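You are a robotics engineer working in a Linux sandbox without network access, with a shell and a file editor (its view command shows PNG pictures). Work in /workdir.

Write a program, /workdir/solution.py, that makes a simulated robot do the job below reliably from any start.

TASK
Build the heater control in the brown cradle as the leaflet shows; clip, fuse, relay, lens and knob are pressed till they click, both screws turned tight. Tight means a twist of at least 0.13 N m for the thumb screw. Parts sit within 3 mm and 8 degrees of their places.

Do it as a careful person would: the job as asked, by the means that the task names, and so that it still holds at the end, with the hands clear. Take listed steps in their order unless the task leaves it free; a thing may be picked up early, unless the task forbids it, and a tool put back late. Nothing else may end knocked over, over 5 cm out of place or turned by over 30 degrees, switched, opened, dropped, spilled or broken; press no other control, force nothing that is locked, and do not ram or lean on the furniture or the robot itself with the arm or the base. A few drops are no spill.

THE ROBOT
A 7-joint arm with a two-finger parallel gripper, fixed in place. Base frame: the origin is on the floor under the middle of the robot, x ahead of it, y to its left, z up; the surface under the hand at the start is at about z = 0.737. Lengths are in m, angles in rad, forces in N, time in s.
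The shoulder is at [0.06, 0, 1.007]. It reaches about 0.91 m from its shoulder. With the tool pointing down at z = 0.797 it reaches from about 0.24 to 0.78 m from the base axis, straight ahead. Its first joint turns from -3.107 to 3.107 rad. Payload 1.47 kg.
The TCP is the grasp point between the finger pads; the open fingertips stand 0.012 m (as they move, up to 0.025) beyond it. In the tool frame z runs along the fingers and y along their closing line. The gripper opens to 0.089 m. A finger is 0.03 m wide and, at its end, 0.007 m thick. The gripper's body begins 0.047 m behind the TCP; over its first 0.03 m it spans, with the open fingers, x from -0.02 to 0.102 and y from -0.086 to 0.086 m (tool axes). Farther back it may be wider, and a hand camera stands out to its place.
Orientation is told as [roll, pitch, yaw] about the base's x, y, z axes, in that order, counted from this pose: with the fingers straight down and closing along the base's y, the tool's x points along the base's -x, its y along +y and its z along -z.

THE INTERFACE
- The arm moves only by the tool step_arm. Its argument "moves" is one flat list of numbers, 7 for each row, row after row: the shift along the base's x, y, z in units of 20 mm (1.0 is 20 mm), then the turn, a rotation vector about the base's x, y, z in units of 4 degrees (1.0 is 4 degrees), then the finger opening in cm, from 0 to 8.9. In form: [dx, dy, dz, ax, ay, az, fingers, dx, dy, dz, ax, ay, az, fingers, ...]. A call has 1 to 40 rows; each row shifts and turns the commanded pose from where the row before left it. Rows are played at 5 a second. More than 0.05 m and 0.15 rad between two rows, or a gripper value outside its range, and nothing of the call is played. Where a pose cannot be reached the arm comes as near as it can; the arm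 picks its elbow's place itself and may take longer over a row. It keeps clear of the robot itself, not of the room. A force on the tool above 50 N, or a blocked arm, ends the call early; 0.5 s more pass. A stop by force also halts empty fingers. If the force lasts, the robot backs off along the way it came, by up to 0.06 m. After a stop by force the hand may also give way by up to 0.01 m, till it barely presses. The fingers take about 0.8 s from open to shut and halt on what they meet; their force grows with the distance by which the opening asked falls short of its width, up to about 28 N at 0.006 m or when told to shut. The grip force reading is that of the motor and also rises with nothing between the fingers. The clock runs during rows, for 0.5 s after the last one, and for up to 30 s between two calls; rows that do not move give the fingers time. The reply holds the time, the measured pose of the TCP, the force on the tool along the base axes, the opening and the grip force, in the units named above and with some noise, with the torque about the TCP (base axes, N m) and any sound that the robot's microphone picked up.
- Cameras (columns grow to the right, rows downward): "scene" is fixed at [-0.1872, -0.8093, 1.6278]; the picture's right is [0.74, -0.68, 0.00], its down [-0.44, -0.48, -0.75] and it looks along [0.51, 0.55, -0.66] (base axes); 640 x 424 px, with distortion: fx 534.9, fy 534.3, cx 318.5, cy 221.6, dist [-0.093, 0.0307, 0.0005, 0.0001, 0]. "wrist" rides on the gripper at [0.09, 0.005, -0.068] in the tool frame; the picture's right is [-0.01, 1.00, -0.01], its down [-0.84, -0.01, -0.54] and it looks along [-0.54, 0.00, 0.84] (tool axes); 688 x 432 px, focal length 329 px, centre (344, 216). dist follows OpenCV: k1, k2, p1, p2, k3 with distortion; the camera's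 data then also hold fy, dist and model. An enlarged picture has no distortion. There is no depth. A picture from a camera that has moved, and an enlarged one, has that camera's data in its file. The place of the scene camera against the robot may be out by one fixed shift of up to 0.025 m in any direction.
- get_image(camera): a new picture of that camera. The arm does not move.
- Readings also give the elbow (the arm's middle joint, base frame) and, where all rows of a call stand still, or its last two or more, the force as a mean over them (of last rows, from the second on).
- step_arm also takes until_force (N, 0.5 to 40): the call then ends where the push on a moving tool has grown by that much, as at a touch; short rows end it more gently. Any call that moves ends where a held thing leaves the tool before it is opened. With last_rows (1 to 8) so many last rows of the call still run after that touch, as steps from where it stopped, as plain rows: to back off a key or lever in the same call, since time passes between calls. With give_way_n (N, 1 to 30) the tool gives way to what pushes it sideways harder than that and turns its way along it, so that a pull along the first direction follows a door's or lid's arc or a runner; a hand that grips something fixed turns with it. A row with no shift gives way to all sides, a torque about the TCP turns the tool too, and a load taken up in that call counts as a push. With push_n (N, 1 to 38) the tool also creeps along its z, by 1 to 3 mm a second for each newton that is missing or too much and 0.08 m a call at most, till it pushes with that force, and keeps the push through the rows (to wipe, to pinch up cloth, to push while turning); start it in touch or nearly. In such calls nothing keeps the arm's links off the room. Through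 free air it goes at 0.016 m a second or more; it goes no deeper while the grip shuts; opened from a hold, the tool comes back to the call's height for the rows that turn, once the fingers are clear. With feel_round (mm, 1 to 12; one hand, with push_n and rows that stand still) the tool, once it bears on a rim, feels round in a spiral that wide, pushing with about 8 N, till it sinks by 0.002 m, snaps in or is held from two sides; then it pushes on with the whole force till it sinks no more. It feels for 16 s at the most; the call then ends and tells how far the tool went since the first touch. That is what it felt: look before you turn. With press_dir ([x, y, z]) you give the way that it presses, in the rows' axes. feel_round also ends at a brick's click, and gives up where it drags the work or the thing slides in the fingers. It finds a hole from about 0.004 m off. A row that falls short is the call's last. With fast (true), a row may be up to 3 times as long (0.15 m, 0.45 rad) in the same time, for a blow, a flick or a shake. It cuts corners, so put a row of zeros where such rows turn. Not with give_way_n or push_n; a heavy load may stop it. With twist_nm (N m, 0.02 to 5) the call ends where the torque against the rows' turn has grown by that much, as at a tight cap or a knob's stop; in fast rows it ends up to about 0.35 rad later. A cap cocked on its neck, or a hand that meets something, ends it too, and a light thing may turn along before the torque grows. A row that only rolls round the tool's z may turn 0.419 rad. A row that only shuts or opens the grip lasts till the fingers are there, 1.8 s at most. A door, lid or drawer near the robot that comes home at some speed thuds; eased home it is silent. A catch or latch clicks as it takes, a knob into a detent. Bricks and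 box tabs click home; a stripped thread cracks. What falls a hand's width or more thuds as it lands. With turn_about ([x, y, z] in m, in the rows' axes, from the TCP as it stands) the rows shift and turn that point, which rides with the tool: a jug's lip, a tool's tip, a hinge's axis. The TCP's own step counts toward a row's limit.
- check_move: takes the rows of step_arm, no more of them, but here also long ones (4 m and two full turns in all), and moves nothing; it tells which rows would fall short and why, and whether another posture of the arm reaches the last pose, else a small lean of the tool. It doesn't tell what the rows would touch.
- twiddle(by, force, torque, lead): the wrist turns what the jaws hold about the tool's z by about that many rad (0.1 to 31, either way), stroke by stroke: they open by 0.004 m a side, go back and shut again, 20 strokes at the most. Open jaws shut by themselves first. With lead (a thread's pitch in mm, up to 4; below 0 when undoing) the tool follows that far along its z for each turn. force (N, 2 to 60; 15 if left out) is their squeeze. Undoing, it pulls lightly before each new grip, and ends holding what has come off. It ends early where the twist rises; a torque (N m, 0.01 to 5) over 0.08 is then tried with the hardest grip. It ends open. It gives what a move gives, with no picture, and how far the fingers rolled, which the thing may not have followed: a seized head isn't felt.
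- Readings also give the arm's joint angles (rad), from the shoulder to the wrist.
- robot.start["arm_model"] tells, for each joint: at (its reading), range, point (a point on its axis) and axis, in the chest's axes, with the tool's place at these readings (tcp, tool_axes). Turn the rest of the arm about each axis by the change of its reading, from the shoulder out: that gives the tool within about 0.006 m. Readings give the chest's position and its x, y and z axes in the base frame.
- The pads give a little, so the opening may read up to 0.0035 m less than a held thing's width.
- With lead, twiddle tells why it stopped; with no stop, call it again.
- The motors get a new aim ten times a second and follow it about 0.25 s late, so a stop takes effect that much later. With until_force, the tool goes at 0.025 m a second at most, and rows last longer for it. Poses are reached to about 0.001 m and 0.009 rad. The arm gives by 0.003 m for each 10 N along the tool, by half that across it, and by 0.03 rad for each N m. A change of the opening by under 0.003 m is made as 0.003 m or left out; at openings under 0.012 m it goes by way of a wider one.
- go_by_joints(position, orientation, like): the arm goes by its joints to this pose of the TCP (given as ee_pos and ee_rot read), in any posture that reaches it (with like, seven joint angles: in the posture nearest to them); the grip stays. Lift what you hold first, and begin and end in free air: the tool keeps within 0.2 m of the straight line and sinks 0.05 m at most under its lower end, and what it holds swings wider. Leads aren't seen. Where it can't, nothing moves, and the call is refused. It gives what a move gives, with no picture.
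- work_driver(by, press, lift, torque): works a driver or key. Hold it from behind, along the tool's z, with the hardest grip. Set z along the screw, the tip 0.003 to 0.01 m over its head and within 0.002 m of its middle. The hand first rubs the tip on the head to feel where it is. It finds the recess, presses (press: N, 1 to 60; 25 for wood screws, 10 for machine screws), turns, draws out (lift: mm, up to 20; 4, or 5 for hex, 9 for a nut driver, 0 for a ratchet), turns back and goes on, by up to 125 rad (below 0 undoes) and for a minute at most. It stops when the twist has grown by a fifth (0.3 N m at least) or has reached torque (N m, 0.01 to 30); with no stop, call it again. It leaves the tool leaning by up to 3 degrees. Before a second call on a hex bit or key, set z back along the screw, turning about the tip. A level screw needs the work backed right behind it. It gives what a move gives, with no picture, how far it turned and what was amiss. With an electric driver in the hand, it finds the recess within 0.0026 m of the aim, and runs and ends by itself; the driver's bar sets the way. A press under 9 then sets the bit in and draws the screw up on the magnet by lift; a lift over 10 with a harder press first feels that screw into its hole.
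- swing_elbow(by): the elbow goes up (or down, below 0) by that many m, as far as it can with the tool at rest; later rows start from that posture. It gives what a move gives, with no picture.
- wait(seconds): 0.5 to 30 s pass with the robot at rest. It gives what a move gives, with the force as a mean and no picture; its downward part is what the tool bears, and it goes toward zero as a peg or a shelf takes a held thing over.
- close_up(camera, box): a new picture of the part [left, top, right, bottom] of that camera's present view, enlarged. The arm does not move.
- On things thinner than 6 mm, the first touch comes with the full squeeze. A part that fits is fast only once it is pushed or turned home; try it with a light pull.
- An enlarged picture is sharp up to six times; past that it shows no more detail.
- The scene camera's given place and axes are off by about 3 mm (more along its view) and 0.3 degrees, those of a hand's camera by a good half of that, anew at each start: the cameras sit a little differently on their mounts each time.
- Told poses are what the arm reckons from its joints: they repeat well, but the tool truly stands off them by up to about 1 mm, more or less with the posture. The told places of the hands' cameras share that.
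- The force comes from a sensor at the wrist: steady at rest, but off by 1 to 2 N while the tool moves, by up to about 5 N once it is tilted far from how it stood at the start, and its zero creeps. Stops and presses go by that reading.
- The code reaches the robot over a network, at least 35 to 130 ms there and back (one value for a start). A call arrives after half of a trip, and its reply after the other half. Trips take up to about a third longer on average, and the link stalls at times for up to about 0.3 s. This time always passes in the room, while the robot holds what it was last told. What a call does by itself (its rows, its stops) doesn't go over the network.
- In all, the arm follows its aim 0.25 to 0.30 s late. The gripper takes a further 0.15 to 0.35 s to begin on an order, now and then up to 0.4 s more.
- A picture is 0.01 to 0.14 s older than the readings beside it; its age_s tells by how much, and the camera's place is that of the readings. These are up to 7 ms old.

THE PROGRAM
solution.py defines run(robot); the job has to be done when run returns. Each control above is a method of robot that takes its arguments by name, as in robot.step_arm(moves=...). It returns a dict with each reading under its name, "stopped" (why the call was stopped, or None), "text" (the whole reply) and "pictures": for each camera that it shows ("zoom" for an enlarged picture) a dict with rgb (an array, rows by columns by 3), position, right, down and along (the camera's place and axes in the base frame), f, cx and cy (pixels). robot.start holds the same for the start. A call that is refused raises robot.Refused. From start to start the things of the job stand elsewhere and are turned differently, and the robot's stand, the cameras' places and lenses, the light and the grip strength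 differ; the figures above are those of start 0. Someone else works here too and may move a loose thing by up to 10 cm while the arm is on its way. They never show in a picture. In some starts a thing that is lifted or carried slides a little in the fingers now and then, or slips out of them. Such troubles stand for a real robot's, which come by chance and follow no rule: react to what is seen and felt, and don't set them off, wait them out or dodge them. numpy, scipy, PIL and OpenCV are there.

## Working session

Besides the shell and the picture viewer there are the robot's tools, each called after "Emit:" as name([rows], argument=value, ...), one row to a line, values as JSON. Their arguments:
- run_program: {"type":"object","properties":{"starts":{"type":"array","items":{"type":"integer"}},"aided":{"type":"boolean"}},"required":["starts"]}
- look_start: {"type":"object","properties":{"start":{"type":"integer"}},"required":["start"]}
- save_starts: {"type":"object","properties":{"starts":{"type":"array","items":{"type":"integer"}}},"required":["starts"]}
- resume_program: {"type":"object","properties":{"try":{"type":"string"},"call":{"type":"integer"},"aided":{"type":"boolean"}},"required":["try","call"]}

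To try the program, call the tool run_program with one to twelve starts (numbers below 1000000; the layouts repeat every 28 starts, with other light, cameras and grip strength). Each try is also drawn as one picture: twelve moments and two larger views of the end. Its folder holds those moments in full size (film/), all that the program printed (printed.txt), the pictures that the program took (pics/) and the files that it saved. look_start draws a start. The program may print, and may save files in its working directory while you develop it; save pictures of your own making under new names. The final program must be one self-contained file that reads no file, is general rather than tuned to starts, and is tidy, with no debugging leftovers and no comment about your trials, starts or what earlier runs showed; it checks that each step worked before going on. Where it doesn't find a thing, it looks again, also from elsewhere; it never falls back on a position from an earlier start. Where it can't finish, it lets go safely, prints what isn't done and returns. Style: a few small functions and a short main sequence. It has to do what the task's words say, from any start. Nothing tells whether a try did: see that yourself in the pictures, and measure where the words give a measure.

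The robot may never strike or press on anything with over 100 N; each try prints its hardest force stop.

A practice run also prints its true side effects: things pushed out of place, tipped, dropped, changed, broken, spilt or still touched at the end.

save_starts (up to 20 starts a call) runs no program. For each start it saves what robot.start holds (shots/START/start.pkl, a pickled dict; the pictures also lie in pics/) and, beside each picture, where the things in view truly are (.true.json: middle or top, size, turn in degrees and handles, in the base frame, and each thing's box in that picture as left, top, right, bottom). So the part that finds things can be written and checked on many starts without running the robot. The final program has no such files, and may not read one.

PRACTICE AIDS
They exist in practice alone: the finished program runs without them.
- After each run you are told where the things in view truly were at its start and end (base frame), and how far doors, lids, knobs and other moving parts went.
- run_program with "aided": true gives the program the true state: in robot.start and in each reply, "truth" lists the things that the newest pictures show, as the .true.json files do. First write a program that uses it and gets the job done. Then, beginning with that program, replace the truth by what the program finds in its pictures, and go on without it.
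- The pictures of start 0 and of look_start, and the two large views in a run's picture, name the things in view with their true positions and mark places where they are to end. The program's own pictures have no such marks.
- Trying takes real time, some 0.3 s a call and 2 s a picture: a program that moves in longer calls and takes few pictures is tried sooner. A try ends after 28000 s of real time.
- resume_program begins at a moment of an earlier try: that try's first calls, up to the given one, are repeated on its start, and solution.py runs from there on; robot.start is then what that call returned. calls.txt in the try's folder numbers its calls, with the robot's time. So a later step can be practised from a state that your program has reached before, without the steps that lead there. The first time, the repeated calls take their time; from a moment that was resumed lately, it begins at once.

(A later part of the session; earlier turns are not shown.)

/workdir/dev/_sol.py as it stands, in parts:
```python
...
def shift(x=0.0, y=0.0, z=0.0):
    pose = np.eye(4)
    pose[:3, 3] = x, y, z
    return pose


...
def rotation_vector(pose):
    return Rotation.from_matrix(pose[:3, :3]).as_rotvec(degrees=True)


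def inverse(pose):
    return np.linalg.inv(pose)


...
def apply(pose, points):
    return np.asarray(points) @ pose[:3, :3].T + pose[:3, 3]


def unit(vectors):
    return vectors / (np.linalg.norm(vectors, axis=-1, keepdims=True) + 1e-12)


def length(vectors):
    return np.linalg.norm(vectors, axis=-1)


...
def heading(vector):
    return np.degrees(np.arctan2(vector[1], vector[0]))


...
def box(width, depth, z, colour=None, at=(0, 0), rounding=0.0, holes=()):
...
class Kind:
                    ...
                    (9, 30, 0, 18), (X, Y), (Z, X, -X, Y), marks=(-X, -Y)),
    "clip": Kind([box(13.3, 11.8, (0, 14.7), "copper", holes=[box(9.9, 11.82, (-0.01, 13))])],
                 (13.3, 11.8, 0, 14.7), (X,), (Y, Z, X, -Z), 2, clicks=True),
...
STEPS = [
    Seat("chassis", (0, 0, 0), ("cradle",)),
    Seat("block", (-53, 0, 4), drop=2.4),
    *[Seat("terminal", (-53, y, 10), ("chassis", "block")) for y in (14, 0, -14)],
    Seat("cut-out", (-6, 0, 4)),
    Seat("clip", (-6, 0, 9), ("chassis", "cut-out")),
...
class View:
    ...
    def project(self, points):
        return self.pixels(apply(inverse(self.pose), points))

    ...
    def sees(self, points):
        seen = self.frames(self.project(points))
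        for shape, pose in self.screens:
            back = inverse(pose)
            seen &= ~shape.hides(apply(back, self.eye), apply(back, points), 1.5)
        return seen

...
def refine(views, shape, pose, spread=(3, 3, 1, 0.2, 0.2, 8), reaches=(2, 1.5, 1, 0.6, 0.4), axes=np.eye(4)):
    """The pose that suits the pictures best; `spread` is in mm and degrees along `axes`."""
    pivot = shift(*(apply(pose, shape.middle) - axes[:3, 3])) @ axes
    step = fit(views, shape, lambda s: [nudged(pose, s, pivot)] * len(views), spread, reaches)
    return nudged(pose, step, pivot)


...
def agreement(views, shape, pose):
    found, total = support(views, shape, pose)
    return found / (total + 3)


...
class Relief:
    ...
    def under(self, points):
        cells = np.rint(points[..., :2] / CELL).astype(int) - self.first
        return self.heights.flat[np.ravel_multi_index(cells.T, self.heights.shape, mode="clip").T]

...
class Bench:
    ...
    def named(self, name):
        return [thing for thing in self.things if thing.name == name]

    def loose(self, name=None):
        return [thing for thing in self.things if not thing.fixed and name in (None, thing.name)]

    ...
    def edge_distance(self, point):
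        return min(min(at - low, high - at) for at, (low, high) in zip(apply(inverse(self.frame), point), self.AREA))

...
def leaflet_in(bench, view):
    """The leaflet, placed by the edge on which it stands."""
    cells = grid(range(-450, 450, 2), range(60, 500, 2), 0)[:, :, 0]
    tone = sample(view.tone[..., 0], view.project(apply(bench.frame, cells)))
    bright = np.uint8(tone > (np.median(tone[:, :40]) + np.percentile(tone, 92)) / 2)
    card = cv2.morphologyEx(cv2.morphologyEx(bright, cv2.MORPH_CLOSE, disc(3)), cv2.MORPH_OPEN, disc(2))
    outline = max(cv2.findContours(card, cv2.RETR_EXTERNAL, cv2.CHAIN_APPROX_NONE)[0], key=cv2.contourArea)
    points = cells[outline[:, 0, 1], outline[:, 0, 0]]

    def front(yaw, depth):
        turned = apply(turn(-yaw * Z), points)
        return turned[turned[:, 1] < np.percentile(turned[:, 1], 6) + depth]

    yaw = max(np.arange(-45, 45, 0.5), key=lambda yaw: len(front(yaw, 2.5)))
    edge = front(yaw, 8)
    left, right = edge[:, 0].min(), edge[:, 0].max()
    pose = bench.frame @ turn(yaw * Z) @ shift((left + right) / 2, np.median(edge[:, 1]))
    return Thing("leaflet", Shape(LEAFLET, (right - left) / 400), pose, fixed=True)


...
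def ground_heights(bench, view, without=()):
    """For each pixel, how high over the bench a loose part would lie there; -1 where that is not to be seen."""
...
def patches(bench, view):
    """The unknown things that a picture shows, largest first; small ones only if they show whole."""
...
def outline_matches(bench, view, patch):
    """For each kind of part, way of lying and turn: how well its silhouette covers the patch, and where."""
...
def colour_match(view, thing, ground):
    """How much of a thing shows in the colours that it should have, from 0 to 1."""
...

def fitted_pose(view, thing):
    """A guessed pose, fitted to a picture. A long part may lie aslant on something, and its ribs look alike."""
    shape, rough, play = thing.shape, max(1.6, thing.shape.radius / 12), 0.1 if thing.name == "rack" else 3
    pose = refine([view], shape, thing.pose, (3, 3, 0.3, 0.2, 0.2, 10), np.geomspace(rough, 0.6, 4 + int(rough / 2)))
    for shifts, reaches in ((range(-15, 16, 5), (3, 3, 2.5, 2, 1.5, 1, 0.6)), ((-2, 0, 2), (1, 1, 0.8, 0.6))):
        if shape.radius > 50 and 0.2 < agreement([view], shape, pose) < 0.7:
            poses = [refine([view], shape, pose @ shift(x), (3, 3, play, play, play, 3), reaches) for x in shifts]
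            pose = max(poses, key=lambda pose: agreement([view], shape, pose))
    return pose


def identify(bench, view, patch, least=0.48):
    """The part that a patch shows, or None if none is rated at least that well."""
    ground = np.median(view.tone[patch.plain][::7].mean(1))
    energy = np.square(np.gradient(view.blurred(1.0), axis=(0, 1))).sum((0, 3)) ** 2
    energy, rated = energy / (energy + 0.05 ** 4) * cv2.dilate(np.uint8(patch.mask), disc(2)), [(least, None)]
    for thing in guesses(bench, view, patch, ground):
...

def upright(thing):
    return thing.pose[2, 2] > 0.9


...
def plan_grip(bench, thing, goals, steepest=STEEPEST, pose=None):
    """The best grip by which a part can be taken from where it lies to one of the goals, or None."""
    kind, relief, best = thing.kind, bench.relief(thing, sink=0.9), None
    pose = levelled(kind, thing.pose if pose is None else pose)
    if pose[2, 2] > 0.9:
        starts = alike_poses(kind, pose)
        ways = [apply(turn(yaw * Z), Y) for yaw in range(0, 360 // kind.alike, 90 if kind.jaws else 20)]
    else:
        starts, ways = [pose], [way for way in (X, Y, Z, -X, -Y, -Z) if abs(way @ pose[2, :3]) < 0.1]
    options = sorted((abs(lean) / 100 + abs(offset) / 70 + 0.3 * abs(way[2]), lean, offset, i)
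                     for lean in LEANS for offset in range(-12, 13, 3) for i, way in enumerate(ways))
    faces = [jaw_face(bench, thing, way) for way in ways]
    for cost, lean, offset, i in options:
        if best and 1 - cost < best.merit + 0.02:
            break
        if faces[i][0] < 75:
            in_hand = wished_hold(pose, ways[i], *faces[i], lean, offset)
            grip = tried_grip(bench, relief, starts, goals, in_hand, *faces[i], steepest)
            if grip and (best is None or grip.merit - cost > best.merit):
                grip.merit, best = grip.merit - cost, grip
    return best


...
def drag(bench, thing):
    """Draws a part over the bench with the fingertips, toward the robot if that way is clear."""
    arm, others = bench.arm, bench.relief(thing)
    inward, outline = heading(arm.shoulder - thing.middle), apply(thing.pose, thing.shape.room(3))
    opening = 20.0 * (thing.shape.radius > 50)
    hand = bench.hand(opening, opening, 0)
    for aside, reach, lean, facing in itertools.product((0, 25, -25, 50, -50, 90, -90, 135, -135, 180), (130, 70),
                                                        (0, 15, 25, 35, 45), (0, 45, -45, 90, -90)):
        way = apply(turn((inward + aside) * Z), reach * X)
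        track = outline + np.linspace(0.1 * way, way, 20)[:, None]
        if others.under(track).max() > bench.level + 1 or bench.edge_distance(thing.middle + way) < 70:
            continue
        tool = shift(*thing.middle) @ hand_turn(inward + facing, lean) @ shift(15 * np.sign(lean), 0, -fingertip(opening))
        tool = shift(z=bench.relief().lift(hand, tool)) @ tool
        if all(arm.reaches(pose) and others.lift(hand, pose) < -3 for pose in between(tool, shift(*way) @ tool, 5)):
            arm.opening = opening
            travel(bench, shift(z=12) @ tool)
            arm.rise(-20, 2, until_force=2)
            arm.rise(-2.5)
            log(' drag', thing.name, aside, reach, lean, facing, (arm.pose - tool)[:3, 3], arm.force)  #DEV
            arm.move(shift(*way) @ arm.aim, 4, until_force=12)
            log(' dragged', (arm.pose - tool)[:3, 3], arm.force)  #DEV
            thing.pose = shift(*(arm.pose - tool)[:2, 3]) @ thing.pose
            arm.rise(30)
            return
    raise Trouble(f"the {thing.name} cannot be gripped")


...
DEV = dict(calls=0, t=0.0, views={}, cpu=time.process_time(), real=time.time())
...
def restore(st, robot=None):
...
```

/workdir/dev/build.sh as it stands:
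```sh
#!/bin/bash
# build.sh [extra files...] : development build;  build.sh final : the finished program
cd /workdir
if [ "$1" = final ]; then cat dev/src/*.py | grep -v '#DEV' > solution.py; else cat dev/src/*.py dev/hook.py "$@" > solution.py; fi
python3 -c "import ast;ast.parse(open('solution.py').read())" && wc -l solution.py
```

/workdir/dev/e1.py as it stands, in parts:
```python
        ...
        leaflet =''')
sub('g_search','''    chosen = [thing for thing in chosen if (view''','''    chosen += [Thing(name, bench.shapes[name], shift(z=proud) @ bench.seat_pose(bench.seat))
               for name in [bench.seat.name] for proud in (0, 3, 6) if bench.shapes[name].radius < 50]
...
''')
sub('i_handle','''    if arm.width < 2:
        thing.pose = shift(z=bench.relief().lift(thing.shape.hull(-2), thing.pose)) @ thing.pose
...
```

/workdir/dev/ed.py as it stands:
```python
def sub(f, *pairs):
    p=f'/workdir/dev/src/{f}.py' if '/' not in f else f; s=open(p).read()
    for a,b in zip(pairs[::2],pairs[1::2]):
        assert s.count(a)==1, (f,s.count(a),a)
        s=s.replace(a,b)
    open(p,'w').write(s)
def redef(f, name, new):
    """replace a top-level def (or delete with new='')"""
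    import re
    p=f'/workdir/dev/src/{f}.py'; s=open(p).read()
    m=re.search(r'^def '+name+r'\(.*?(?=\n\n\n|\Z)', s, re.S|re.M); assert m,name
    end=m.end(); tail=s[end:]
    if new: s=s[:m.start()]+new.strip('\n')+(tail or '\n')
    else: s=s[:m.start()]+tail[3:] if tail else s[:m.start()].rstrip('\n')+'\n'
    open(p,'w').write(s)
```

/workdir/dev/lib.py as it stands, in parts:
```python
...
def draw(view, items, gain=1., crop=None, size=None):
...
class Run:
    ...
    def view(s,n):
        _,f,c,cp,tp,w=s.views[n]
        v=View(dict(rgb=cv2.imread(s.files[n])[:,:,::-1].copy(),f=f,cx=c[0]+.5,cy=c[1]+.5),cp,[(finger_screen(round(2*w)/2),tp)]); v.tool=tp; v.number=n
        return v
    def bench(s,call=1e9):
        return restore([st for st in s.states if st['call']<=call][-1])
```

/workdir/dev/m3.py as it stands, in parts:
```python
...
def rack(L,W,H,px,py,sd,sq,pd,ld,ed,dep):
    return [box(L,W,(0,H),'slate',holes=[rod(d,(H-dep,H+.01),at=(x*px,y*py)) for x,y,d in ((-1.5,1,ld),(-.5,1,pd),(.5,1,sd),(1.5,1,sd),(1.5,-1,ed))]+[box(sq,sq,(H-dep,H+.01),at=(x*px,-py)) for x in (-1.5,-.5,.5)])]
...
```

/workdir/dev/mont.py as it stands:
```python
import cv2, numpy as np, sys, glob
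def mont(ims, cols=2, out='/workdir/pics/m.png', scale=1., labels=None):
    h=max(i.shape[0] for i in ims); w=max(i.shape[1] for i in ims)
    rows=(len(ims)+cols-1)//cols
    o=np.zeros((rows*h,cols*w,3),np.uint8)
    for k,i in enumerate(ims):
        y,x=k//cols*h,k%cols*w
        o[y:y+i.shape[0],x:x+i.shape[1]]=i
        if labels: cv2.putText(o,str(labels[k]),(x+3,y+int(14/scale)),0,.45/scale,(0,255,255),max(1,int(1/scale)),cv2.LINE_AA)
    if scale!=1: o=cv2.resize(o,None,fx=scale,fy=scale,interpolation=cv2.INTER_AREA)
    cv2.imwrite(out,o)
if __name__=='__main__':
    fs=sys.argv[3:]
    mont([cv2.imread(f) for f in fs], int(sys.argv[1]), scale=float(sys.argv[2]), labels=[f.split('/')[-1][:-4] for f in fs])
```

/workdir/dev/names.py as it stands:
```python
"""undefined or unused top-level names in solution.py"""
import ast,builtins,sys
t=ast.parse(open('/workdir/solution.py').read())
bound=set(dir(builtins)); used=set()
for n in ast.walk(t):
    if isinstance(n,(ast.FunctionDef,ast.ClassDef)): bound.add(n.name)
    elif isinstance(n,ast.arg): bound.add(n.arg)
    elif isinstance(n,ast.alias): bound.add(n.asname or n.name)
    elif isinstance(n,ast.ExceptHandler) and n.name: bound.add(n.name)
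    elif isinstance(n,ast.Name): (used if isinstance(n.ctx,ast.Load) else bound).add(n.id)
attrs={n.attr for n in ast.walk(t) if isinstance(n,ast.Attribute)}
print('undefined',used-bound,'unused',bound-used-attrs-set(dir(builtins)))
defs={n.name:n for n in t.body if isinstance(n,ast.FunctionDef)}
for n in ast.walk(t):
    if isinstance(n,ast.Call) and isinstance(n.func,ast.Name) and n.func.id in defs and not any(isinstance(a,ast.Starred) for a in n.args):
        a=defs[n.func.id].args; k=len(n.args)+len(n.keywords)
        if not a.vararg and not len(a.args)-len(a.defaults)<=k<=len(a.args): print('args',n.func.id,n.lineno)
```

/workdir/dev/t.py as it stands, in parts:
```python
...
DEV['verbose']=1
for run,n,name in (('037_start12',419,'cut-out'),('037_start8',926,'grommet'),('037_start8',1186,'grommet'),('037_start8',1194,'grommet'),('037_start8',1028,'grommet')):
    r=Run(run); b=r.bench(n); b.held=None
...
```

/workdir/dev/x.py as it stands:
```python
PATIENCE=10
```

View /workdir/pics/m.png

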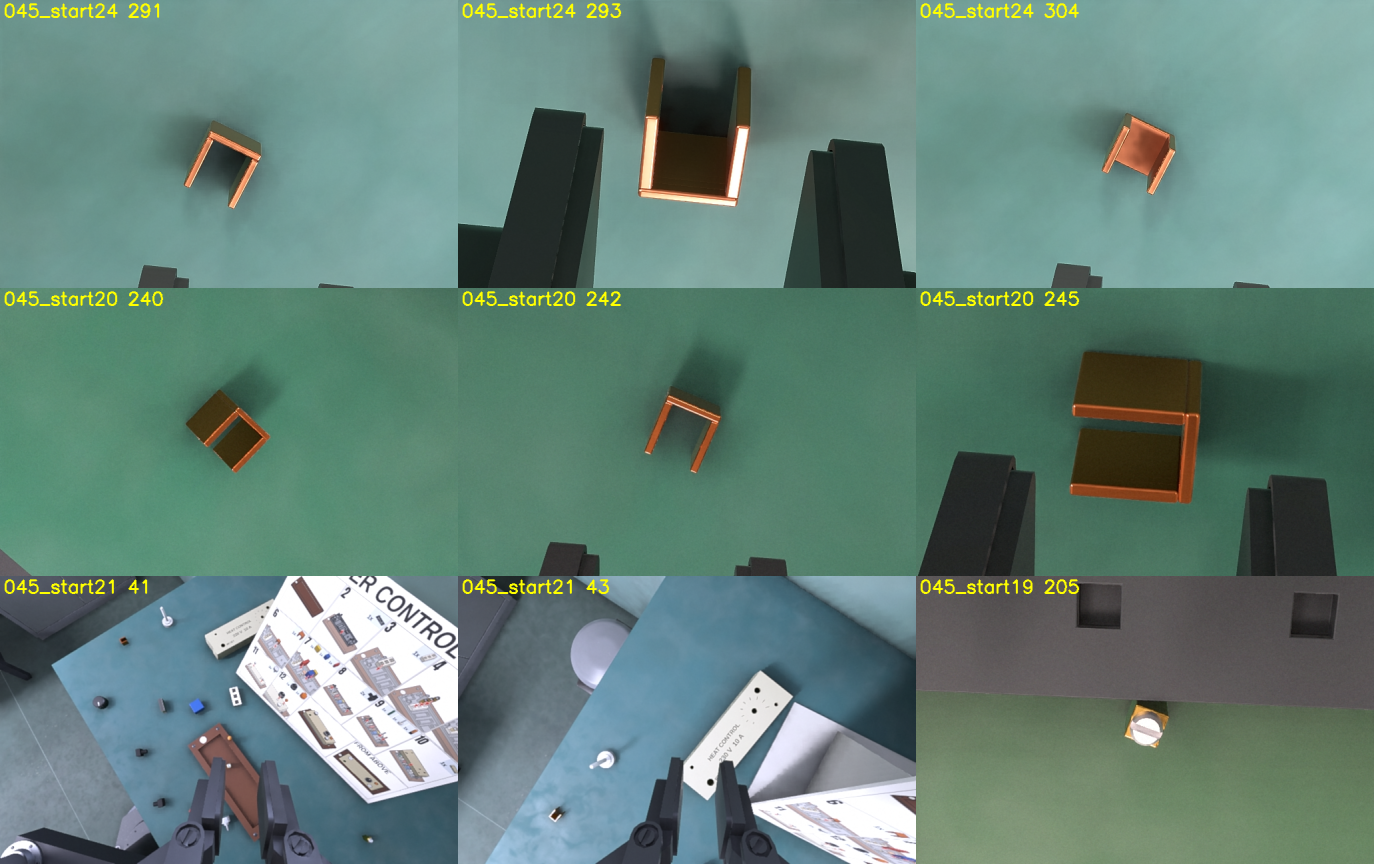

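```bash
cd /workdir/dev && cat > t1.py <<'E'
from lib import *
for run,n in [('045_start24',291),('045_start24',264),('045_start20',242)]:
    r=Run(run); b=r.bench(n); b.seat=STEPS[6]
    for t in b.loose('clip'): b.things.remove(t)
    v=r.view(n); p=patches(b,v)[0]; g=np.median(v.tone[p.plain][::7].mean(1))
    ms=sorted(outline_matches(b,v,p),key=lambda m:-m[0]); print(run,n,'best',round(ms[0][0],2),ms[0][1].name,p.radius,p.zoom)
    for c,t in [m for m in ms if m[1].name=='clip' and m[1].pose[2,1]>.9][:5]:
        col=colour_match(v,t,g); y=heading(t.pose[:3,2]); t.pose=fitted_pose(v,t)
        print('  ',np.array([c,y,col,heading(t.pose[:3,2]),agreement([v],t.shape,t.pose),colour_match(v,t,g)]))
r=Run('045_start21'); ims=[]; b=r.bench(700); b.seat=STEPS[15]; c=np.array([230,794,753.])
for n in r.views:
    if n>640 or 41<n<147:
        v=r.view(n)
        if v.focal<340 and v.sees(c[None]).all() and length(v.eye-c)<500:
            h=ground_heights(b,v); im=v.rgb[:,:,::-1].copy(); im[h<0]//=2
            for p in patches(b,v): cv2.drawContours(im,cv2.findContours(np.uint8(p.mask),1,1)[0],-1,(0,255,255),1)
            cv2.putText(im,str(n),(5,25),0,.9,(0,255,255),2); ims.append(cv2.resize(im,(344,216)))
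ims=ims[:8]
while len(ims)%4: ims.append(0*ims[0])
cv2.imwrite('/workdir/pics/m.png',np.vstack([np.hstack(ims[i:i+4]) for i in range(0,len(ims),4)]))
E
python3 t1.py
```

```text
045_start24 291 best 0.13 lamp 12.494100610058139 6.311030761719576
   [ 0.03 -0.    0.84 -0.06  0.59  0.83]
   [  0.03 180.     0.99 179.79   0.85   1.  ]
   [  0.   -90.     0.82 -89.72   0.56   0.82]
   [ 0.   90.    0.79 90.02  0.56  0.79]
   [ -0.03 -75.     0.84 -82.28   0.39   0.77]
045_start24 264 best 0.11 lamp 12.035147056889809 6.338634827548616
   [ 0.04 15.    0.81 21.99  0.6   0.84]
   [   0.04 -165.      0.83 -158.23    0.59    0.86]
   [  0.04 -75.     0.83 -68.11   0.65   0.84]
   [  0.04 105.     0.96 111.8    0.92   0.99]
   [  0.04 -60.     0.81 -68.08   0.65   0.83]
045_start20 242 best 0.15 lamp 12.547867879881055 6.325765742034733
   [  0.07 -60.     0.72 -68.17   0.55   0.78]
   [  0.07 120.     0.7  111.7    0.58   0.72]
   [ 0.06 15.    0.91 21.66  0.92  0.99]
   [   0.06 -165.      0.66 -158.39    0.68    0.68]
   [  0.06 -75.     0.65 -68.48   0.55   0.66]
```

View /workdir/pics/m.png

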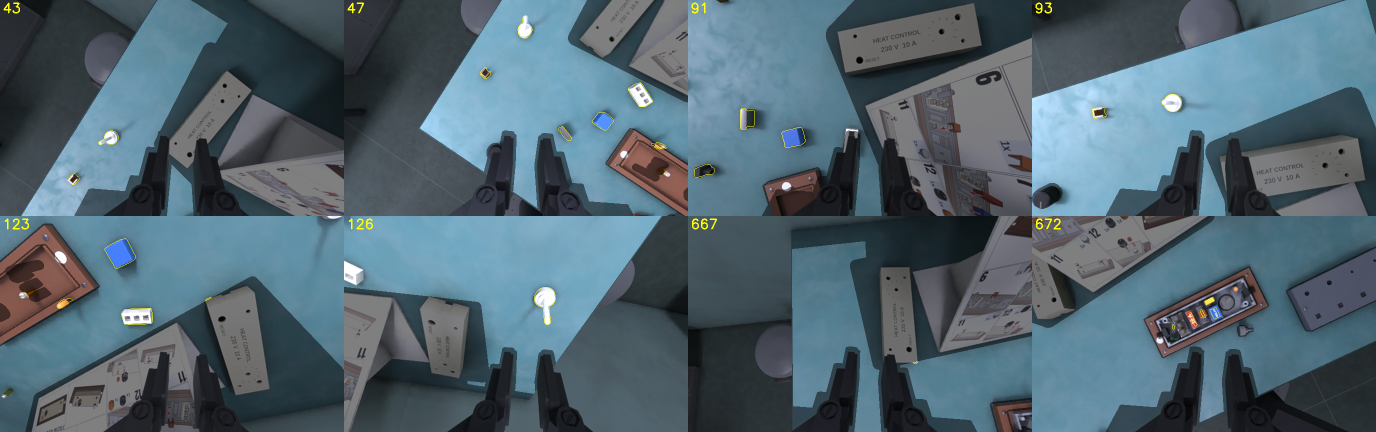

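```bash
cd /workdir/dev && cat > e.py <<'E'
from ed import *
sub('b_kit','''Kind([box(13.3, 11.8, (0, 14.7), "copper", holes=[box(9.9, 11.82, (-0.01, 13))])],''',
'''Kind([box(13.3, 11.8, (13, 14.7), "copper"), *[box(1.7, 11.8, (0, 13), "copper", (x, 0)) for x in (-5.8, 5.8)]],''')
sub('f_setup','''    left, right = edge[:, 0].min(), edge[:, 0].max()
''','''    along = np.sort(edge[:, 0])
    left, right = max(np.split(along, 1 + np.flatnonzero(np.diff(along) > 10)), key=len)[[0, -1]]
''')
E
python3 e.py; cat > t1.py <<'E'
from lib import *
DEV['verbose']=1
for run,n in [('045_start24',291),('045_start24',304),('045_start24',264),('045_start20',242),('045_start20',240),('037_start8',433),('037_start12',419),('043_start24',329)]:
    r=Run(run); b=r.bench(n); b.seat=STEPS[6]
    for t in b.loose('clip'): b.things.remove(t)
    v=r.view(n); p=patches(b,v)[0]; identify(b,v,p)
DEV['verbose']=0; seen={}
for d in sorted(glob.glob('../runs/0[34]*')):
    try:
        r=Run(d.split('/')[-1]); st=[s for s in r.states if s['tag']=='met'][0]
    except Exception: continue
    b=restore(st); old=b.things[1]; new=leaflet_in(b,r.view(st['call']))
    seen[int(d.split('start')[1])]=f"{b.scale:.2f} {2*old.shape.high[0]:.0f}>{2*new.shape.high[0]:.0f}"
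print(sorted(seen.items()))
E
python3 t1.py; grep -ho '"name": "heater control leaflet"[^}]*' ../shots/*/pics/*.true.json | grep -o '"size": [^]]*' | sort -u | tr '\n' ' ' | cut -c1-600
```

```text
identify 291 143 clip [ 0.  1. -0.] 6 [0.88 0.85 0.89 1.  ]
identify 304 192 clip [-0. -0. -1.] 14 [0.88 0.91 0.96 1.  ] clip [0. 1. 0.] 6 [0.58 0.59 0.58 0.94]
identify 264 150 clip [-0.  1.  0.] 6 [0.91 0.92 0.88 0.98]
identify 242 158 clip [-0.  1. -0.] 6 [0.67 0.65 0.72 0.93] clip [-0. -0. -1.] 14 [0.64 0.66 0.71 0.91]
identify 240 320 clip [-0.  1. -0.] 6 [0.93 0.96 0.91 1.  ] clip [0. 1. 0.] 6 [0.83 0.81 0.9  0.97]
identify 433 110 clip [-0.  1. -0.] 5 [0.56 0.51 0.54 0.93] clip [-0.  1.  0.] 5 [0.53 0.52 0.51 0.92]
identify 419 525 cut-out [-1.  0. -0.] 4 [0.63 0.85 0.99 0.85] cut-out [-1. -0.  0.] 4 [0.63 0.85 0.99 0.85]
identify 329 134 clip [ 0.  1. -0.] 6 [0.91 0.94 0.84 1.  ]
[(0, '1.01 452>452'), (1, '1.08 428>428'), (2, '1.02 408>408'), (3, '0.99 401>401'), (4, '0.96 422>422'), (5, '1.07 420>420'), (6, '0.96 406>406'), (7, '0.99 393>393'), (8, '0.93 438>438'), (9, '1.07 408>408'), (10, '1.01 402>402'), (11, '0.97 460>460'), (12, '0.94 462>462'), (13, '1.07 439>439'), (14, '1.01 439>439'), (15, '1.00 436>436'), (16, '1.00 434>434'), (17, '0.94 435>435'), (18, '0.97 419>419'), (19, '1.02 452>452'), (20, '0.96 449>449'), (21, '1.04 537>416'), (22, '0.94 417>417'), (23, '1.04 428>428'), (24, '0.96 430>430'), (25, '1.01 416>416'), (26, '0.98 404>404')]
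```

```bash
cd /workdir/dev && cat > t1.py <<'E'
from lib import *
ims=[]
for run,n in [('037_start8',433),('037_start8',464),('037_start12',426),('045_start20',242)]:
    r=Run(run); b=r.bench(n); b.seat=STEPS[6]
    for t in b.loose('clip'): b.things.remove(t)
    v=r.view(n); p=min(patches(b,v),key=lambda p:length(v.project(p.places[0])-v.size/2)); g=np.median(v.tone[p.plain][::7].mean(1))
    ms=sorted(outline_matches(b,v,p),key=lambda m:-m[0]); print(run,n,'best',round(ms[0][0],2),ms[0][1].name,p.radius,p.zoom)
    for c,t in [m for m in ms if m[1].name=='clip' and m[1].pose[2,1]>.9][:3]:
        col=colour_match(v,t,g); y=heading(t.pose[:3,2]); t.pose=fitted_pose(v,t)
        print('  ',np.array([c,y,col,heading(t.pose[:3,2]),agreement([v],t.shape,t.pose),colour_match(v,t,g)]))
    t=identify(b,v,p,.1); v.rgb=v.rgb.copy(); cv2.drawContours(v.rgb,cv2.findContours(np.uint8(p.mask),1,1)[0],-1,(255,255,0),1); ims.append(draw(v,[(t.shape,t.pose)],crop=1.7,size=330))
cv2.imwrite('/workdir/pics/m.png',np.hstack(ims))
E
python3 t1.py
```

```text
037_start8 433 best 0.32 plunger 11.740605578775442 5.1289532270719045
   [ 0.21 45.    0.71 47.81  0.7   0.8 ]
   [  0.21 -45.     0.74 -42.23   0.69   0.81]
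   [ 0.19 60.    0.8  47.9   0.7   0.81]
037_start8 464 best 0.25 clip 12.337578065227843 5.078628668085859
   [  0.25 135.     0.92 138.67   0.52   0.92]
   [   0.24 -135.      0.93 -131.73    0.45    0.91]
   [   0.23 -150.      0.94 -142.57    0.31    0.94]
037_start12 426 best 0.38 knob 19.340748984423985 4.909811090718203
   [   0.3  -120.      0.99 -119.89    0.44    0.99]
   [ 0.3  60.    0.99 60.91  0.44  0.99]
   [ 0.3  75.    1.   77.38  0.45  0.99]
045_start20 242 best 0.31 clip 12.547867879881055 6.325765742034733
   [ 0.31 30.    0.93 21.93  0.65  0.93]
   [ 0.3  15.    0.91 21.56  0.92  1.  ]
   [ 0.16 45.    0.74 34.63  0.37  0.87]
```

View /workdir/pics/m.png

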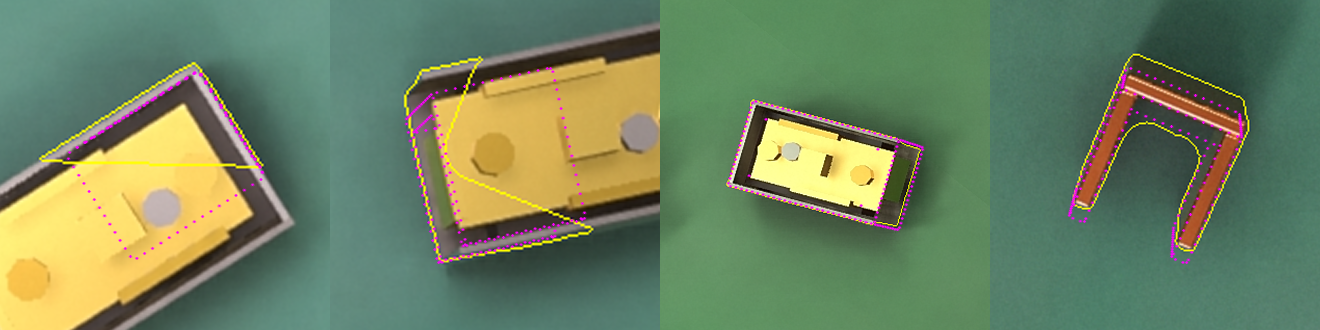

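```bash
cd /workdir/dev && cat > e.py <<'E'
from ed import *
redef('g_search','fitted_pose','''def fitted_pose(view, thing):
    """A guessed pose, fitted to a picture. A fit that is only fair may have caught the wrong rib or wall."""
    shape, rough = thing.shape, max(1.6, thing.shape.radius / 12)
    play = 3 if thing.name in ("chassis", "cover") else 0.2

    def retried(pose, fair, shifts, reaches):
        if not fair < agreement([view], shape, pose) < 0.7:
            return pose
        others = [refine([view], shape, pose @ shift(*way), (3, 3, play, play, play, 3), reaches) for way in shifts]
        return max(pose, *others, key=lambda other: agreement([view], shape, other))

    pose = refine([view], shape, thing.pose, (3, 3, 0.3, 0.2, 0.2, 10), np.geomspace(rough, 0.6, 4 + int(rough / 2)))
    if shape.radius > 50:
        pose = retried(pose, 0.2, [x * X for x in range(-15, 16, 5)], (3, 3, 2.5, 2, 1.5, 1, 0.6))
    return retried(pose, 0.5, [1.8 * way for way in level_axes(pose)], (1, 1, 0.8, 0.6))
''')
sub('h_grip','''[way for way in (X, Y, Z, -X, -Y, -Z) if abs(way @ pose[2, :3]) < 0.1]''','''level_axes(pose, 0.1)''',
'''def upright(''','''def level_axes(pose, slope=0.4):
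    return [way for way in (X, Y, Z, -X, -Y, -Z) if abs(way @ pose[2, :3]) < slope]


def upright(''')
E
python3 e.py; cat > t1.py <<'E'
from lib import *
DEV['verbose']=1
for run,n in [('045_start20',242),('045_start20',261),('043_start19',123)]:
    r=Run(run); b=r.bench(n); b.seat=STEPS[6]
    for t in b.loose('clip')+b.loose('chassis'): b.things.remove(t)
    v=r.view(n); p=patches(b,v)[0]; t0=time.time(); identify(b,v,p); print(time.time()-t0)
r=Run('045_start19'); b=r.bench(205); t=b.loose('terminal')[0]; rack=b.named('rack')[0]
print(apply(inverse(rack.pose),t.middle),rack.shape.high,rotation_vector(inverse(rack.pose)@t.pose),b.edge_distance(t.middle),apply(inverse(b.frame),b.arm.shoulder))
print([(o.name,apply(inverse(b.frame),o.middle).round()) for o in b.loose() if length(o.middle-t.middle)<150])
E
python3 t1.py; ./lg 045_start19 205 | head -12
```

```text
identify 242 158 clip [-0.  1. -0.] 6 [0.87 0.92 0.78 0.99] clip [-0. -0. -1.] 14 [0.6  0.71 0.58 0.87]
0.8093023300170898
identify 261 161 clip [-0.  1. -0.] 6 [0.87 0.92 0.75 1.  ] clip [-0. -0. -1.] 14 [0.61 0.74 0.6  0.87]
0.8207652568817139
identify 123 11053 chassis [-0. -0.  1.] 0 [0.85 0.84 0.94 0.99]
3.253312349319458
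[-11.76 -51.16  10.79] [94.26 45.08 18.44] [ 0.    0.01 73.37] 75.65194205994794 [-109.15 -408.24  260.81]
[('clip', array([ 182., -178.,    6.])), ('plunger', array([247., -56.,  30.])), ('terminal', array([ 258., -131.,   11.]))]
205 aside terminal NONE
205 TROUBLE the terminal cannot be gripped
207 aside terminal NONE
207 TROUBLE the terminal cannot be gripped
209 aside terminal merit -.66 w 8.2 mid [.9 -. 28.5] | f/l [-202. 40.] lift 2.7 gap 3 tw -145 | f/l [-150. 40.] lift .0 gap 8 tw -127
211 take terminal 211 .8 foot -.0 [. . 1.] [-.22 -.13 .]
212 settle [.57 -.52 .37] [.16 -.41 .16]
213 settle [-.33 .18 .17] [-.13 .11 .02]
215 shut 8.0 8.2 [.02 .24 .19] [-.1 -.3 -.7]
216 hold terminal 216 .83 [.11 -.08 -.] [. -.02 -.] 8.0
219 put [.2 .47 .06] [-.6 -.5 -.4]
223 grip terminal merit .40 w 8.2 mid [9. . 22.8] | f/l [-150. -.] lift .0 gap 8 tw -94 | f/l [-184. -.] lift 4.7 gap 8 tw -8
```

```bash
cd /workdir/dev && cat > e.py <<'E'
from ed import *
sub('i_handle','''    for aside, reach, lean, facing in itertools.product((0, 25, -25, 50, -50, 90, -90, 135, -135, 180), (130, 70),
                                                        (0, 15, 25, 35, 45), (0, 45, -45, 90, -90)):
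''','''    ways = sorted(itertools.product((0, 25, -25, 50, -50, 90, -90, 135, -135, 180), (130, 70, 25)),
                  key=lambda way: abs(way[0]) - way[1] / 2)
    for (aside, reach), lean, facing in itertools.product(ways, (0, 15, 25, 35, 45), (0, 45, -45, 90, -90)):
''','''        track = outline + np.linspace(0.1 * way, way, 20)[:, None]
        if others.under(track).max() > bench.level + 1 or bench.edge_distance(thing.middle + way) < 70:
''','''        track = outline + np.linspace(10 * unit(way), way, 20)[:, None]
        if others.under(track).max() > bench.level + 1 or bench.edge_distance(thing.middle + way) < border:
''','''    opening = 20.0 * (thing.shape.radius > 50)
''','''    opening, border = (20.0, 70) if thing.shape.radius > 50 else (0.0, 45)
''')
E
python3 e.py; ./build.sh dev/x.py && python3 names.py
```

```text
2241 solution.py
undefined set() unused {'os', '__init__', 'run', '_', 'sys', 'pose_key'}
```

Emit:
run_program(starts=[27,49,50,52,28,29,30,31])

```text
start 27: the program ran to its end; ended at 1496 s after 791 calls; force stops 0; side effects: none; picture: runs/046_start27/film.png
truly, at the start (base frame, m): grey chassis middle [0.598, -0.364, 0.767], turned 135.0 degrees; ceramic terminal block middle [0.673, 0.272, 0.755], turned 15.0 degrees; brass terminal middle [0.358, -0.141, 0.759], turned 19.0 degrees; brass terminal middle [0.312, 0.176, 0.759], turned -32.0 degrees; brass terminal middle [0.536, -0.187, 0.759], turned 123.0 degrees; bimetal cut-out middle [0.271, 0.371, 0.758], turned 13.0 degrees; yellow capacitor middle [0.595, 0.296, 0.758], turned 135.0 degrees; cord grommet middle [0.554, 0.057, 0.758], turned -83.0 degrees; cord grommet middle [0.357, 0.051, 0.758], turned 120.0 degrees; neon lamp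 middle [0.391, -0.091, 0.761], turned 56.0 degrees; white cam spindle middle [0.386, 0.253, 0.775], turned 39.0 degrees; green reset plunger middle [0.419, -0.281, 0.778], turned -87.0 degrees; cream cover middle [0.517, 0.199, 0.762], turned -101.0 degrees; copper saddle clip middle [0.293, -0.025, 0.755], turned 88.0 degrees; red fuse carrier middle [0.307, 0.039, 0.754], turned -129.0 degrees; blue relay middle [0.323, 0.354, 0.758], turned 3.0 degrees
truly, at the end (base frame, m): grey chassis middle [0.462, -0.032, 0.773], turned -87.0 degrees; cord grommet middle [0.467, -0.123, 0.768], turned -87.0 degrees; green reset plunger middle [0.443, 0.039, 0.78], turned -30.0 degrees; cream cover middle [0.463, -0.032, 0.781], turned -87.0 degrees; thumb screw middle [0.476, 0.041, 0.797], turned 117.0 degrees; thumb screw middle [0.448, -0.104, 0.797], turned 60.0 degrees; amber lens middle [0.481, -0.102, 0.799], turned 96.0 degrees; dial knob middle [0.465, -0.078, 0.807], turned -87.0 degrees; heater control leaflet middle [0.752, 0.018, 0.876], turned -67.0 degrees
block: the block has moved
block: the block is not where it was
ALL DONE

start 49: the program ran to its end; ended at 1596 s after 844 calls; force stops 2, the hardest at 50 N; side effects: none; picture: runs/046_start49/film.png
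truly, at the start (base frame, m): grey chassis middle [0.547, 0.236, 0.758], turned -37.0 degrees; ceramic terminal block middle [0.245, 0.617, 0.746], turned 27.0 degrees; brass terminal middle [0.647, 0.322, 0.75], turned 25.0 degrees; brass terminal middle [0.571, 0.384, 0.75], turned 26.0 degrees; brass terminal middle [0.267, 0.459, 0.756], turned 124.0 degrees; bimetal cut-out middle [0.084, 0.556, 0.748], turned 31.0 degrees; yellow capacitor middle [0.195, 0.285, 0.749], turned 160.0 degrees; cord grommet middle [0.14, 0.349, 0.748], turned -155.0 degrees; cord grommet middle [0.071, 0.443, 0.748], turned 26.0 degrees; neon lamp middle [0.255, 0.516, 0.764], turned -177.0 degrees; white cam spindle middle [0.027, 0.779, 0.766], turned 66.0 degrees; green reset plunger middle [0.44, 0.235, 0.769], turned -40.0 degrees; cream cover middle [0.231, 0.794, 0.753], turned 44.0 degrees; copper saddle clip middle [-0.065, 0.699, 0.745], turned -48.0 degrees; red fuse carrier middle [0.225, 0.355, 0.744], turned 77.0 degrees; blue relay middle [0.164, 0.573, 0.748], turned 46.0 degrees
truly, at the end (base frame, m): grey chassis middle [0.287, 0.436, 0.764], turned -40.0 degrees; cream cover middle [0.287, 0.436, 0.773], turned -40.0 degrees; thumb screw middle [0.332, 0.374, 0.789], turned 76.0 degrees; thumb screw middle [0.242, 0.499, 0.789], turned -101.0 degrees; amber lens middle [0.354, 0.401, 0.791], turned -25.0 degrees; dial knob middle [0.324, 0.405, 0.8], turned -40.0 degrees; heater control leaflet middle [0.452, 0.642, 0.867], turned -34.0 degrees
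screw: the screw has slipped
ALL DONE

start 50: the program ran to its end; ended at 1588 s after 818 calls; force stops 0; side effects: none; picture: runs/046_start50/film.png
truly, at the start (base frame, m): grey chassis middle [0.101, 0.615, 0.761], turned 123.0 degrees; ceramic terminal block middle [0.332, 0.577, 0.749], turned 44.0 degrees; brass terminal middle [0.501, -0.013, 0.753], turned 49.0 degrees; brass terminal middle [0.545, 0.174, 0.753], turned 165.0 degrees; brass terminal middle [0.252, 0.256, 0.753], turned -81.0 degrees; bimetal cut-out middle [0.281, 0.402, 0.752], turned 134.0 degrees; yellow capacitor middle [0.458, 0.378, 0.752], turned 161.0 degrees; cord grommet middle [0.127, 0.719, 0.752], turned -16.0 degrees; cord grommet middle [0.483, 0.464, 0.752], turned -140.0 degrees; neon lamp middle [0.199, 0.268, 0.755], turned -96.0 degrees; white cam spindle middle [0.229, 0.741, 0.768], turned -63.0 degrees; green reset plunger middle [0.492, 0.141, 0.771], turned -51.0 degrees; cream cover middle [0.646, 0.124, 0.756], turned 58.0 degrees; copper saddle clip middle [0.011, 0.607, 0.749], turned 108.0 degrees; red fuse carrier middle [0.22, 0.438, 0.748], turned -128.0 degrees; blue relay middle [0.257, 0.565, 0.752], turned -66.0 degrees
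truly, at the end (base frame, m): grey chassis middle [0.381, 0.371, 0.766], turned -51.0 degrees; cord grommet middle [0.435, 0.305, 0.761], turned -51.0 degrees; cream cover middle [0.381, 0.371, 0.774], turned -51.0 degrees; thumb screw middle [0.352, 0.434, 0.788], turned -61.0 degrees; thumb screw middle [0.41, 0.308, 0.788], turned -61.0 degrees; amber lens middle [0.433, 0.328, 0.79], turned 180.0 degrees; dial knob middle [0.408, 0.338, 0.798], turned -50.0 degrees; heater control leaflet middle [0.624, 0.528, 0.872], turned -54.0 degrees
block: the block has moved
block: the block is not where it was
ALL DONE

start 52: the program ran to its end; ended at 1452 s after 778 calls; force stops 0; side effects: none; picture: runs/046_start52/film.png
truly, at the start (base frame, m): grey chassis middle [0.628, 0.206, 0.765], turned 79.0 degrees; ceramic terminal block middle [0.234, 0.648, 0.754], turned 62.0 degrees; brass terminal middle [0.631, 0.348, 0.758], turned 130.0 degrees; brass terminal middle [0.504, 0.402, 0.758], turned 38.0 degrees; brass terminal middle [0.692, 0.097, 0.758], turned -125.0 degrees; bimetal cut-out middle [0.463, 0.508, 0.756], turned 72.0 degrees; yellow capacitor middle [0.475, 0.409, 0.757], turned 96.0 degrees; cord grommet middle [0.19, 0.337, 0.756], turned -125.0 degrees; cord grommet middle [0.417, 0.248, 0.756], turned 108.0 degrees; neon lamp middle [0.553, -0.064, 0.76], turned -111.0 degrees; white cam spindle middle [0.329, 0.725, 0.773], turned 103.0 degrees; green reset plunger middle [0.555, 0.122, 0.776], turned -48.0 degrees; cream cover middle [0.142, 0.462, 0.761], turned -43.0 degrees; red fuse carrier middle [0.425, 0.577, 0.753], turned 160.0 degrees; blue relay middle [0.276, 0.309, 0.756], turned -57.0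 degrees; thumb screw middle [0.796, 0.229, 0.756], turned 26.0 degrees
truly, at the end (base frame, m): grey chassis middle [0.43, 0.345, 0.771], turned -48.0 degrees; cord grommet middle [0.489, 0.28, 0.766], turned -48.0 degrees; green reset plunger middle [0.373, 0.385, 0.777], turned -10.0 degrees; cream cover middle [0.43, 0.345, 0.779], turned -48.0 degrees; thumb screw middle [0.464, 0.282, 0.794], turned 53.0 degrees; thumb screw middle [0.397, 0.407, 0.794], turned -89.0 degrees; amber lens middle [0.487, 0.304, 0.796], turned -173.0 degrees; dial knob middle [0.46, 0.312, 0.804], turned -48.0 degrees
ALL DONE

start 28: the program ran to its end; ended at 1464 s after 792 calls; force stops 1, the hardest at 72 N; side effects: none; picture: runs/046_start28/film.png
truly, at the start (base frame, m): grey chassis middle [0.594, 0.215, 0.755], turned 2.0 degrees; ceramic terminal block middle [0.528, 0.296, 0.743], turned 50.0 degrees; brass terminal middle [0.305, -0.435, 0.748], turned -151.0 degrees; brass terminal middle [0.354, 0.001, 0.748], turned 111.0 degrees; brass terminal middle [0.509, -0.196, 0.741], turned 174.0 degrees; bimetal cut-out middle [0.416, 0.068, 0.746], turned -142.0 degrees; yellow capacitor middle [0.404, 0.164, 0.746], turned -98.0 degrees; cord grommet middle [0.426, 0.311, 0.746], turned -35.0 degrees; cord grommet middle [0.643, 0.006, 0.746], turned 21.0 degrees; neon lamp middle [0.259, -0.347, 0.75], turned -47.0 degrees; white cam spindle middle [0.367, 0.075, 0.763], turned -58.0 degrees; green reset plunger middle [0.395, -0.341, 0.766], turned -94.0 degrees; cream cover middle [0.6, -0.2, 0.751], turned 90.0 degrees; copper saddle clip middle [0.331, -0.146, 0.743], turned 158.0 degrees; red fuse carrier middle [0.31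, 0.038, 0.742], turned -134.0 degrees; blue relay middle [0.581, 0.011, 0.746], turned -11.0 degrees
truly, at the end (base frame, m): grey chassis middle [0.467, -0.098, 0.761], turned -94.0 degrees; green reset plunger middle [0.455, -0.024, 0.768], turned -55.0 degrees; cream cover middle [0.467, -0.098, 0.77], turned -94.0 degrees; thumb screw middle [0.444, -0.169, 0.785], turned -6.0 degrees; thumb screw middle [0.49, -0.026, 0.785], turned -129.0 degrees; amber lens middle [0.478, -0.17, 0.788], turned 121.0 degrees; dial knob middle [0.464, -0.144, 0.796], turned -93.0 degrees; heater control leaflet middle [0.785, -0.126, 0.876], turned -89.0 degrees
relay: the relay has moved
relay: the relay is not where it was
ALL DONE

start 29: the program ran to its end; ended at 1636 s after 862 calls; force stops 0; side effects: none; picture: runs/046_start29/film.png
truly, at the start (base frame, m): grey chassis middle [0.819, 0.216, 0.764], turned -165.0 degrees; ceramic terminal block middle [0.13, 0.414, 0.751], turned 168.0 degrees; brass terminal middle [0.69, -0.033, 0.755], turned 91.0 degrees; brass terminal middle [0.335, 0.136, 0.755], turned -34.0 degrees; brass terminal middle [0.371, 0.102, 0.755], turned -170.0 degrees; bimetal cut-out middle [0.459, 0.412, 0.754], turned 20.0 degrees; yellow capacitor middle [0.377, 0.65, 0.754], turned -158.0 degrees; cord grommet middle [0.163, 0.363, 0.754], turned 26.0 degrees; cord grommet middle [0.337, 0.167, 0.754], turned -44.0 degrees; neon lamp middle [0.482, 0.462, 0.758], turned -57.0 degrees; white cam spindle middle [0.202, 0.316, 0.772], turned -125.0 degrees; green reset plunger middle [0.563, 0.094, 0.775], turned -47.0 degrees; cream cover middle [0.285, 0.522, 0.759], turned 116.0 degrees; copper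 saddle clip middle [0.427, 0.504, 0.751], turned 149.0 degrees; red fuse carrier middle [0.113, 0.515, 0.75], turned -11.0 degrees; blue relay middle [0.261, 0.4, 0.754], turned 25.0 degrees
truly, at the end (base frame, m): grey chassis middle [0.437, 0.311, 0.77], turned -47.0 degrees; cord grommet middle [0.369, 0.383, 0.765], turned 133.0 degrees; green reset plunger middle [0.371, 0.355, 0.777], turned -1.0 degrees; cream cover middle [0.436, 0.311, 0.779], turned -47.0 degrees; thumb screw middle [0.398, 0.38, 0.796], turned -45.0 degrees; thumb screw middle [0.475, 0.241, 0.796], turned 177.0 degrees; amber lens middle [0.5, 0.266, 0.798], turned 69.0 degrees; dial knob middle [0.47, 0.275, 0.807], turned -47.0 degrees
fuse: the arm stopped on its way (stopped in row 14: the held thing left the tool; the commanded pose is now the measured one)
screw: the screw has slipped
screw: the screw is not where it was
screw: the screw has slipped
ALL DONE

start 30: the program ran to its end; ended at 1559 s after 819 calls; force stops 0; side effects: none; picture: runs/046_start30/film.png
truly, at the start (base frame, m): grey chassis middle [0.368, 0.628, 0.755], turned -106.0 degrees; ceramic terminal block middle [0.204, 0.682, 0.743], turned -72.0 degrees; brass terminal middle [0.669, 0.248, 0.747], turned -142.0 degrees; brass terminal middle [0.453, 0.076, 0.747], turned 77.0 degrees; brass terminal middle [0.332, 0.25, 0.747], turned -109.0 degrees; bimetal cut-out middle [0.235, 0.568, 0.745], turned -31.0 degrees; yellow capacitor middle [0.132, 0.626, 0.746], turned 75.0 degrees; cord grommet middle [0.349, 0.313, 0.745], turned -80.0 degrees; cord grommet middle [0.267, 0.458, 0.745], turned 179.0 degrees; neon lamp middle [0.424, 0.161, 0.749], turned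 96.0 degrees; white cam spindle middle [0.245, 0.36, 0.763], turned -27.0 degrees; green reset plunger middle [0.598, 0.125, 0.766], turned -52.0 degrees; cream cover middle [0.838, 0.189, 0.75], turned -77.0 degrees; copper saddle clip middle [0.472, 0.487, 0.742], turned -86.0 degrees; red fuse carrier middle [0.455, 0.534, 0.741], turned -32.0 degrees; blue relay middle [0.315, 0.434, 0.745], turned 59.0 degrees
truly, at the end (base frame, m): grey chassis middle [0.49, 0.353, 0.761], turned -52.0 degrees; cream cover middle [0.491, 0.353, 0.769], turned -52.0 degrees; thumb screw middle [0.521, 0.284, 0.785], turned 117.0 degrees; thumb screw middle [0.459, 0.423, 0.785], turned -36.0 degrees; amber lens middle [0.548, 0.306, 0.788], turned -82.0 degrees; dial knob middle [0.519, 0.316, 0.796], turned -52.0 degrees
ALL DONE

start 31: the program ran to its end; ended at 1746 s after 898 calls; force stops 0; side effects: none; picture: runs/046_start31/film.png
truly, at the start (base frame, m): grey chassis middle [0.803, 0.348, 0.759], turned 29.0 degrees; ceramic terminal block middle [0.079, 0.496, 0.747], turned 14.0 degrees; brass terminal middle [0.339, 0.501, 0.757], turned 79.0 degrees; brass terminal middle [0.608, 0.071, 0.751], turned -114.0 degrees; brass terminal middle [0.41, 0.219, 0.751], turned -138.0 degrees; bimetal cut-out middle [0.241, 0.587, 0.75], turned 62.0 degrees; yellow capacitor middle [0.443, 0.386, 0.756], turned -57.0 degrees; cord grommet middle [0.254, 0.434, 0.75], turned -137.0 degrees; cord grommet middle [0.154, 0.472, 0.75], turned 122.0 degrees; neon lamp middle [0.665, 0.226, 0.753], turned 26.0 degrees; white cam spindle middle [0.204, 0.391, 0.767], turned 175.0 degrees; green reset plunger middle [0.549, 0.235, 0.77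], turned -39.0 degrees; cream cover middle [0.214, 0.772, 0.754], turned -82.0 degrees; copper saddle clip middle [0.288, 0.578, 0.747], turned -92.0 degrees; red fuse carrier middle [0.21, 0.535, 0.746], turned -145.0 degrees; blue relay middle [0.329, 0.344, 0.75], turned 70.0 degrees
truly, at the end (base frame, m): grey chassis middle [0.393, 0.436, 0.765], turned -39.0 degrees; cord grommet middle [0.463, 0.379, 0.76], turned -39.0 degrees; green reset plunger middle [0.328, 0.469, 0.772], turned -32.0 degrees; cream cover middle [0.393, 0.437, 0.773], turned -39.0 degrees; thumb screw middle [0.437, 0.378, 0.788], turned 124.0 degrees; thumb screw middle [0.349, 0.495, 0.788], turned 170.0 degrees; amber lens middle [0.457, 0.404, 0.791], turned 138.0 degrees; dial knob middle [0.428, 0.407, 0.799], turned -40.0 degrees
clip: the clip has moved
clip: the clip is not where it was
fuse: the arm stopped on its way (stopped in row 9: the held thing left the tool; the commanded pose is now the measured one)
ALL DONE
```

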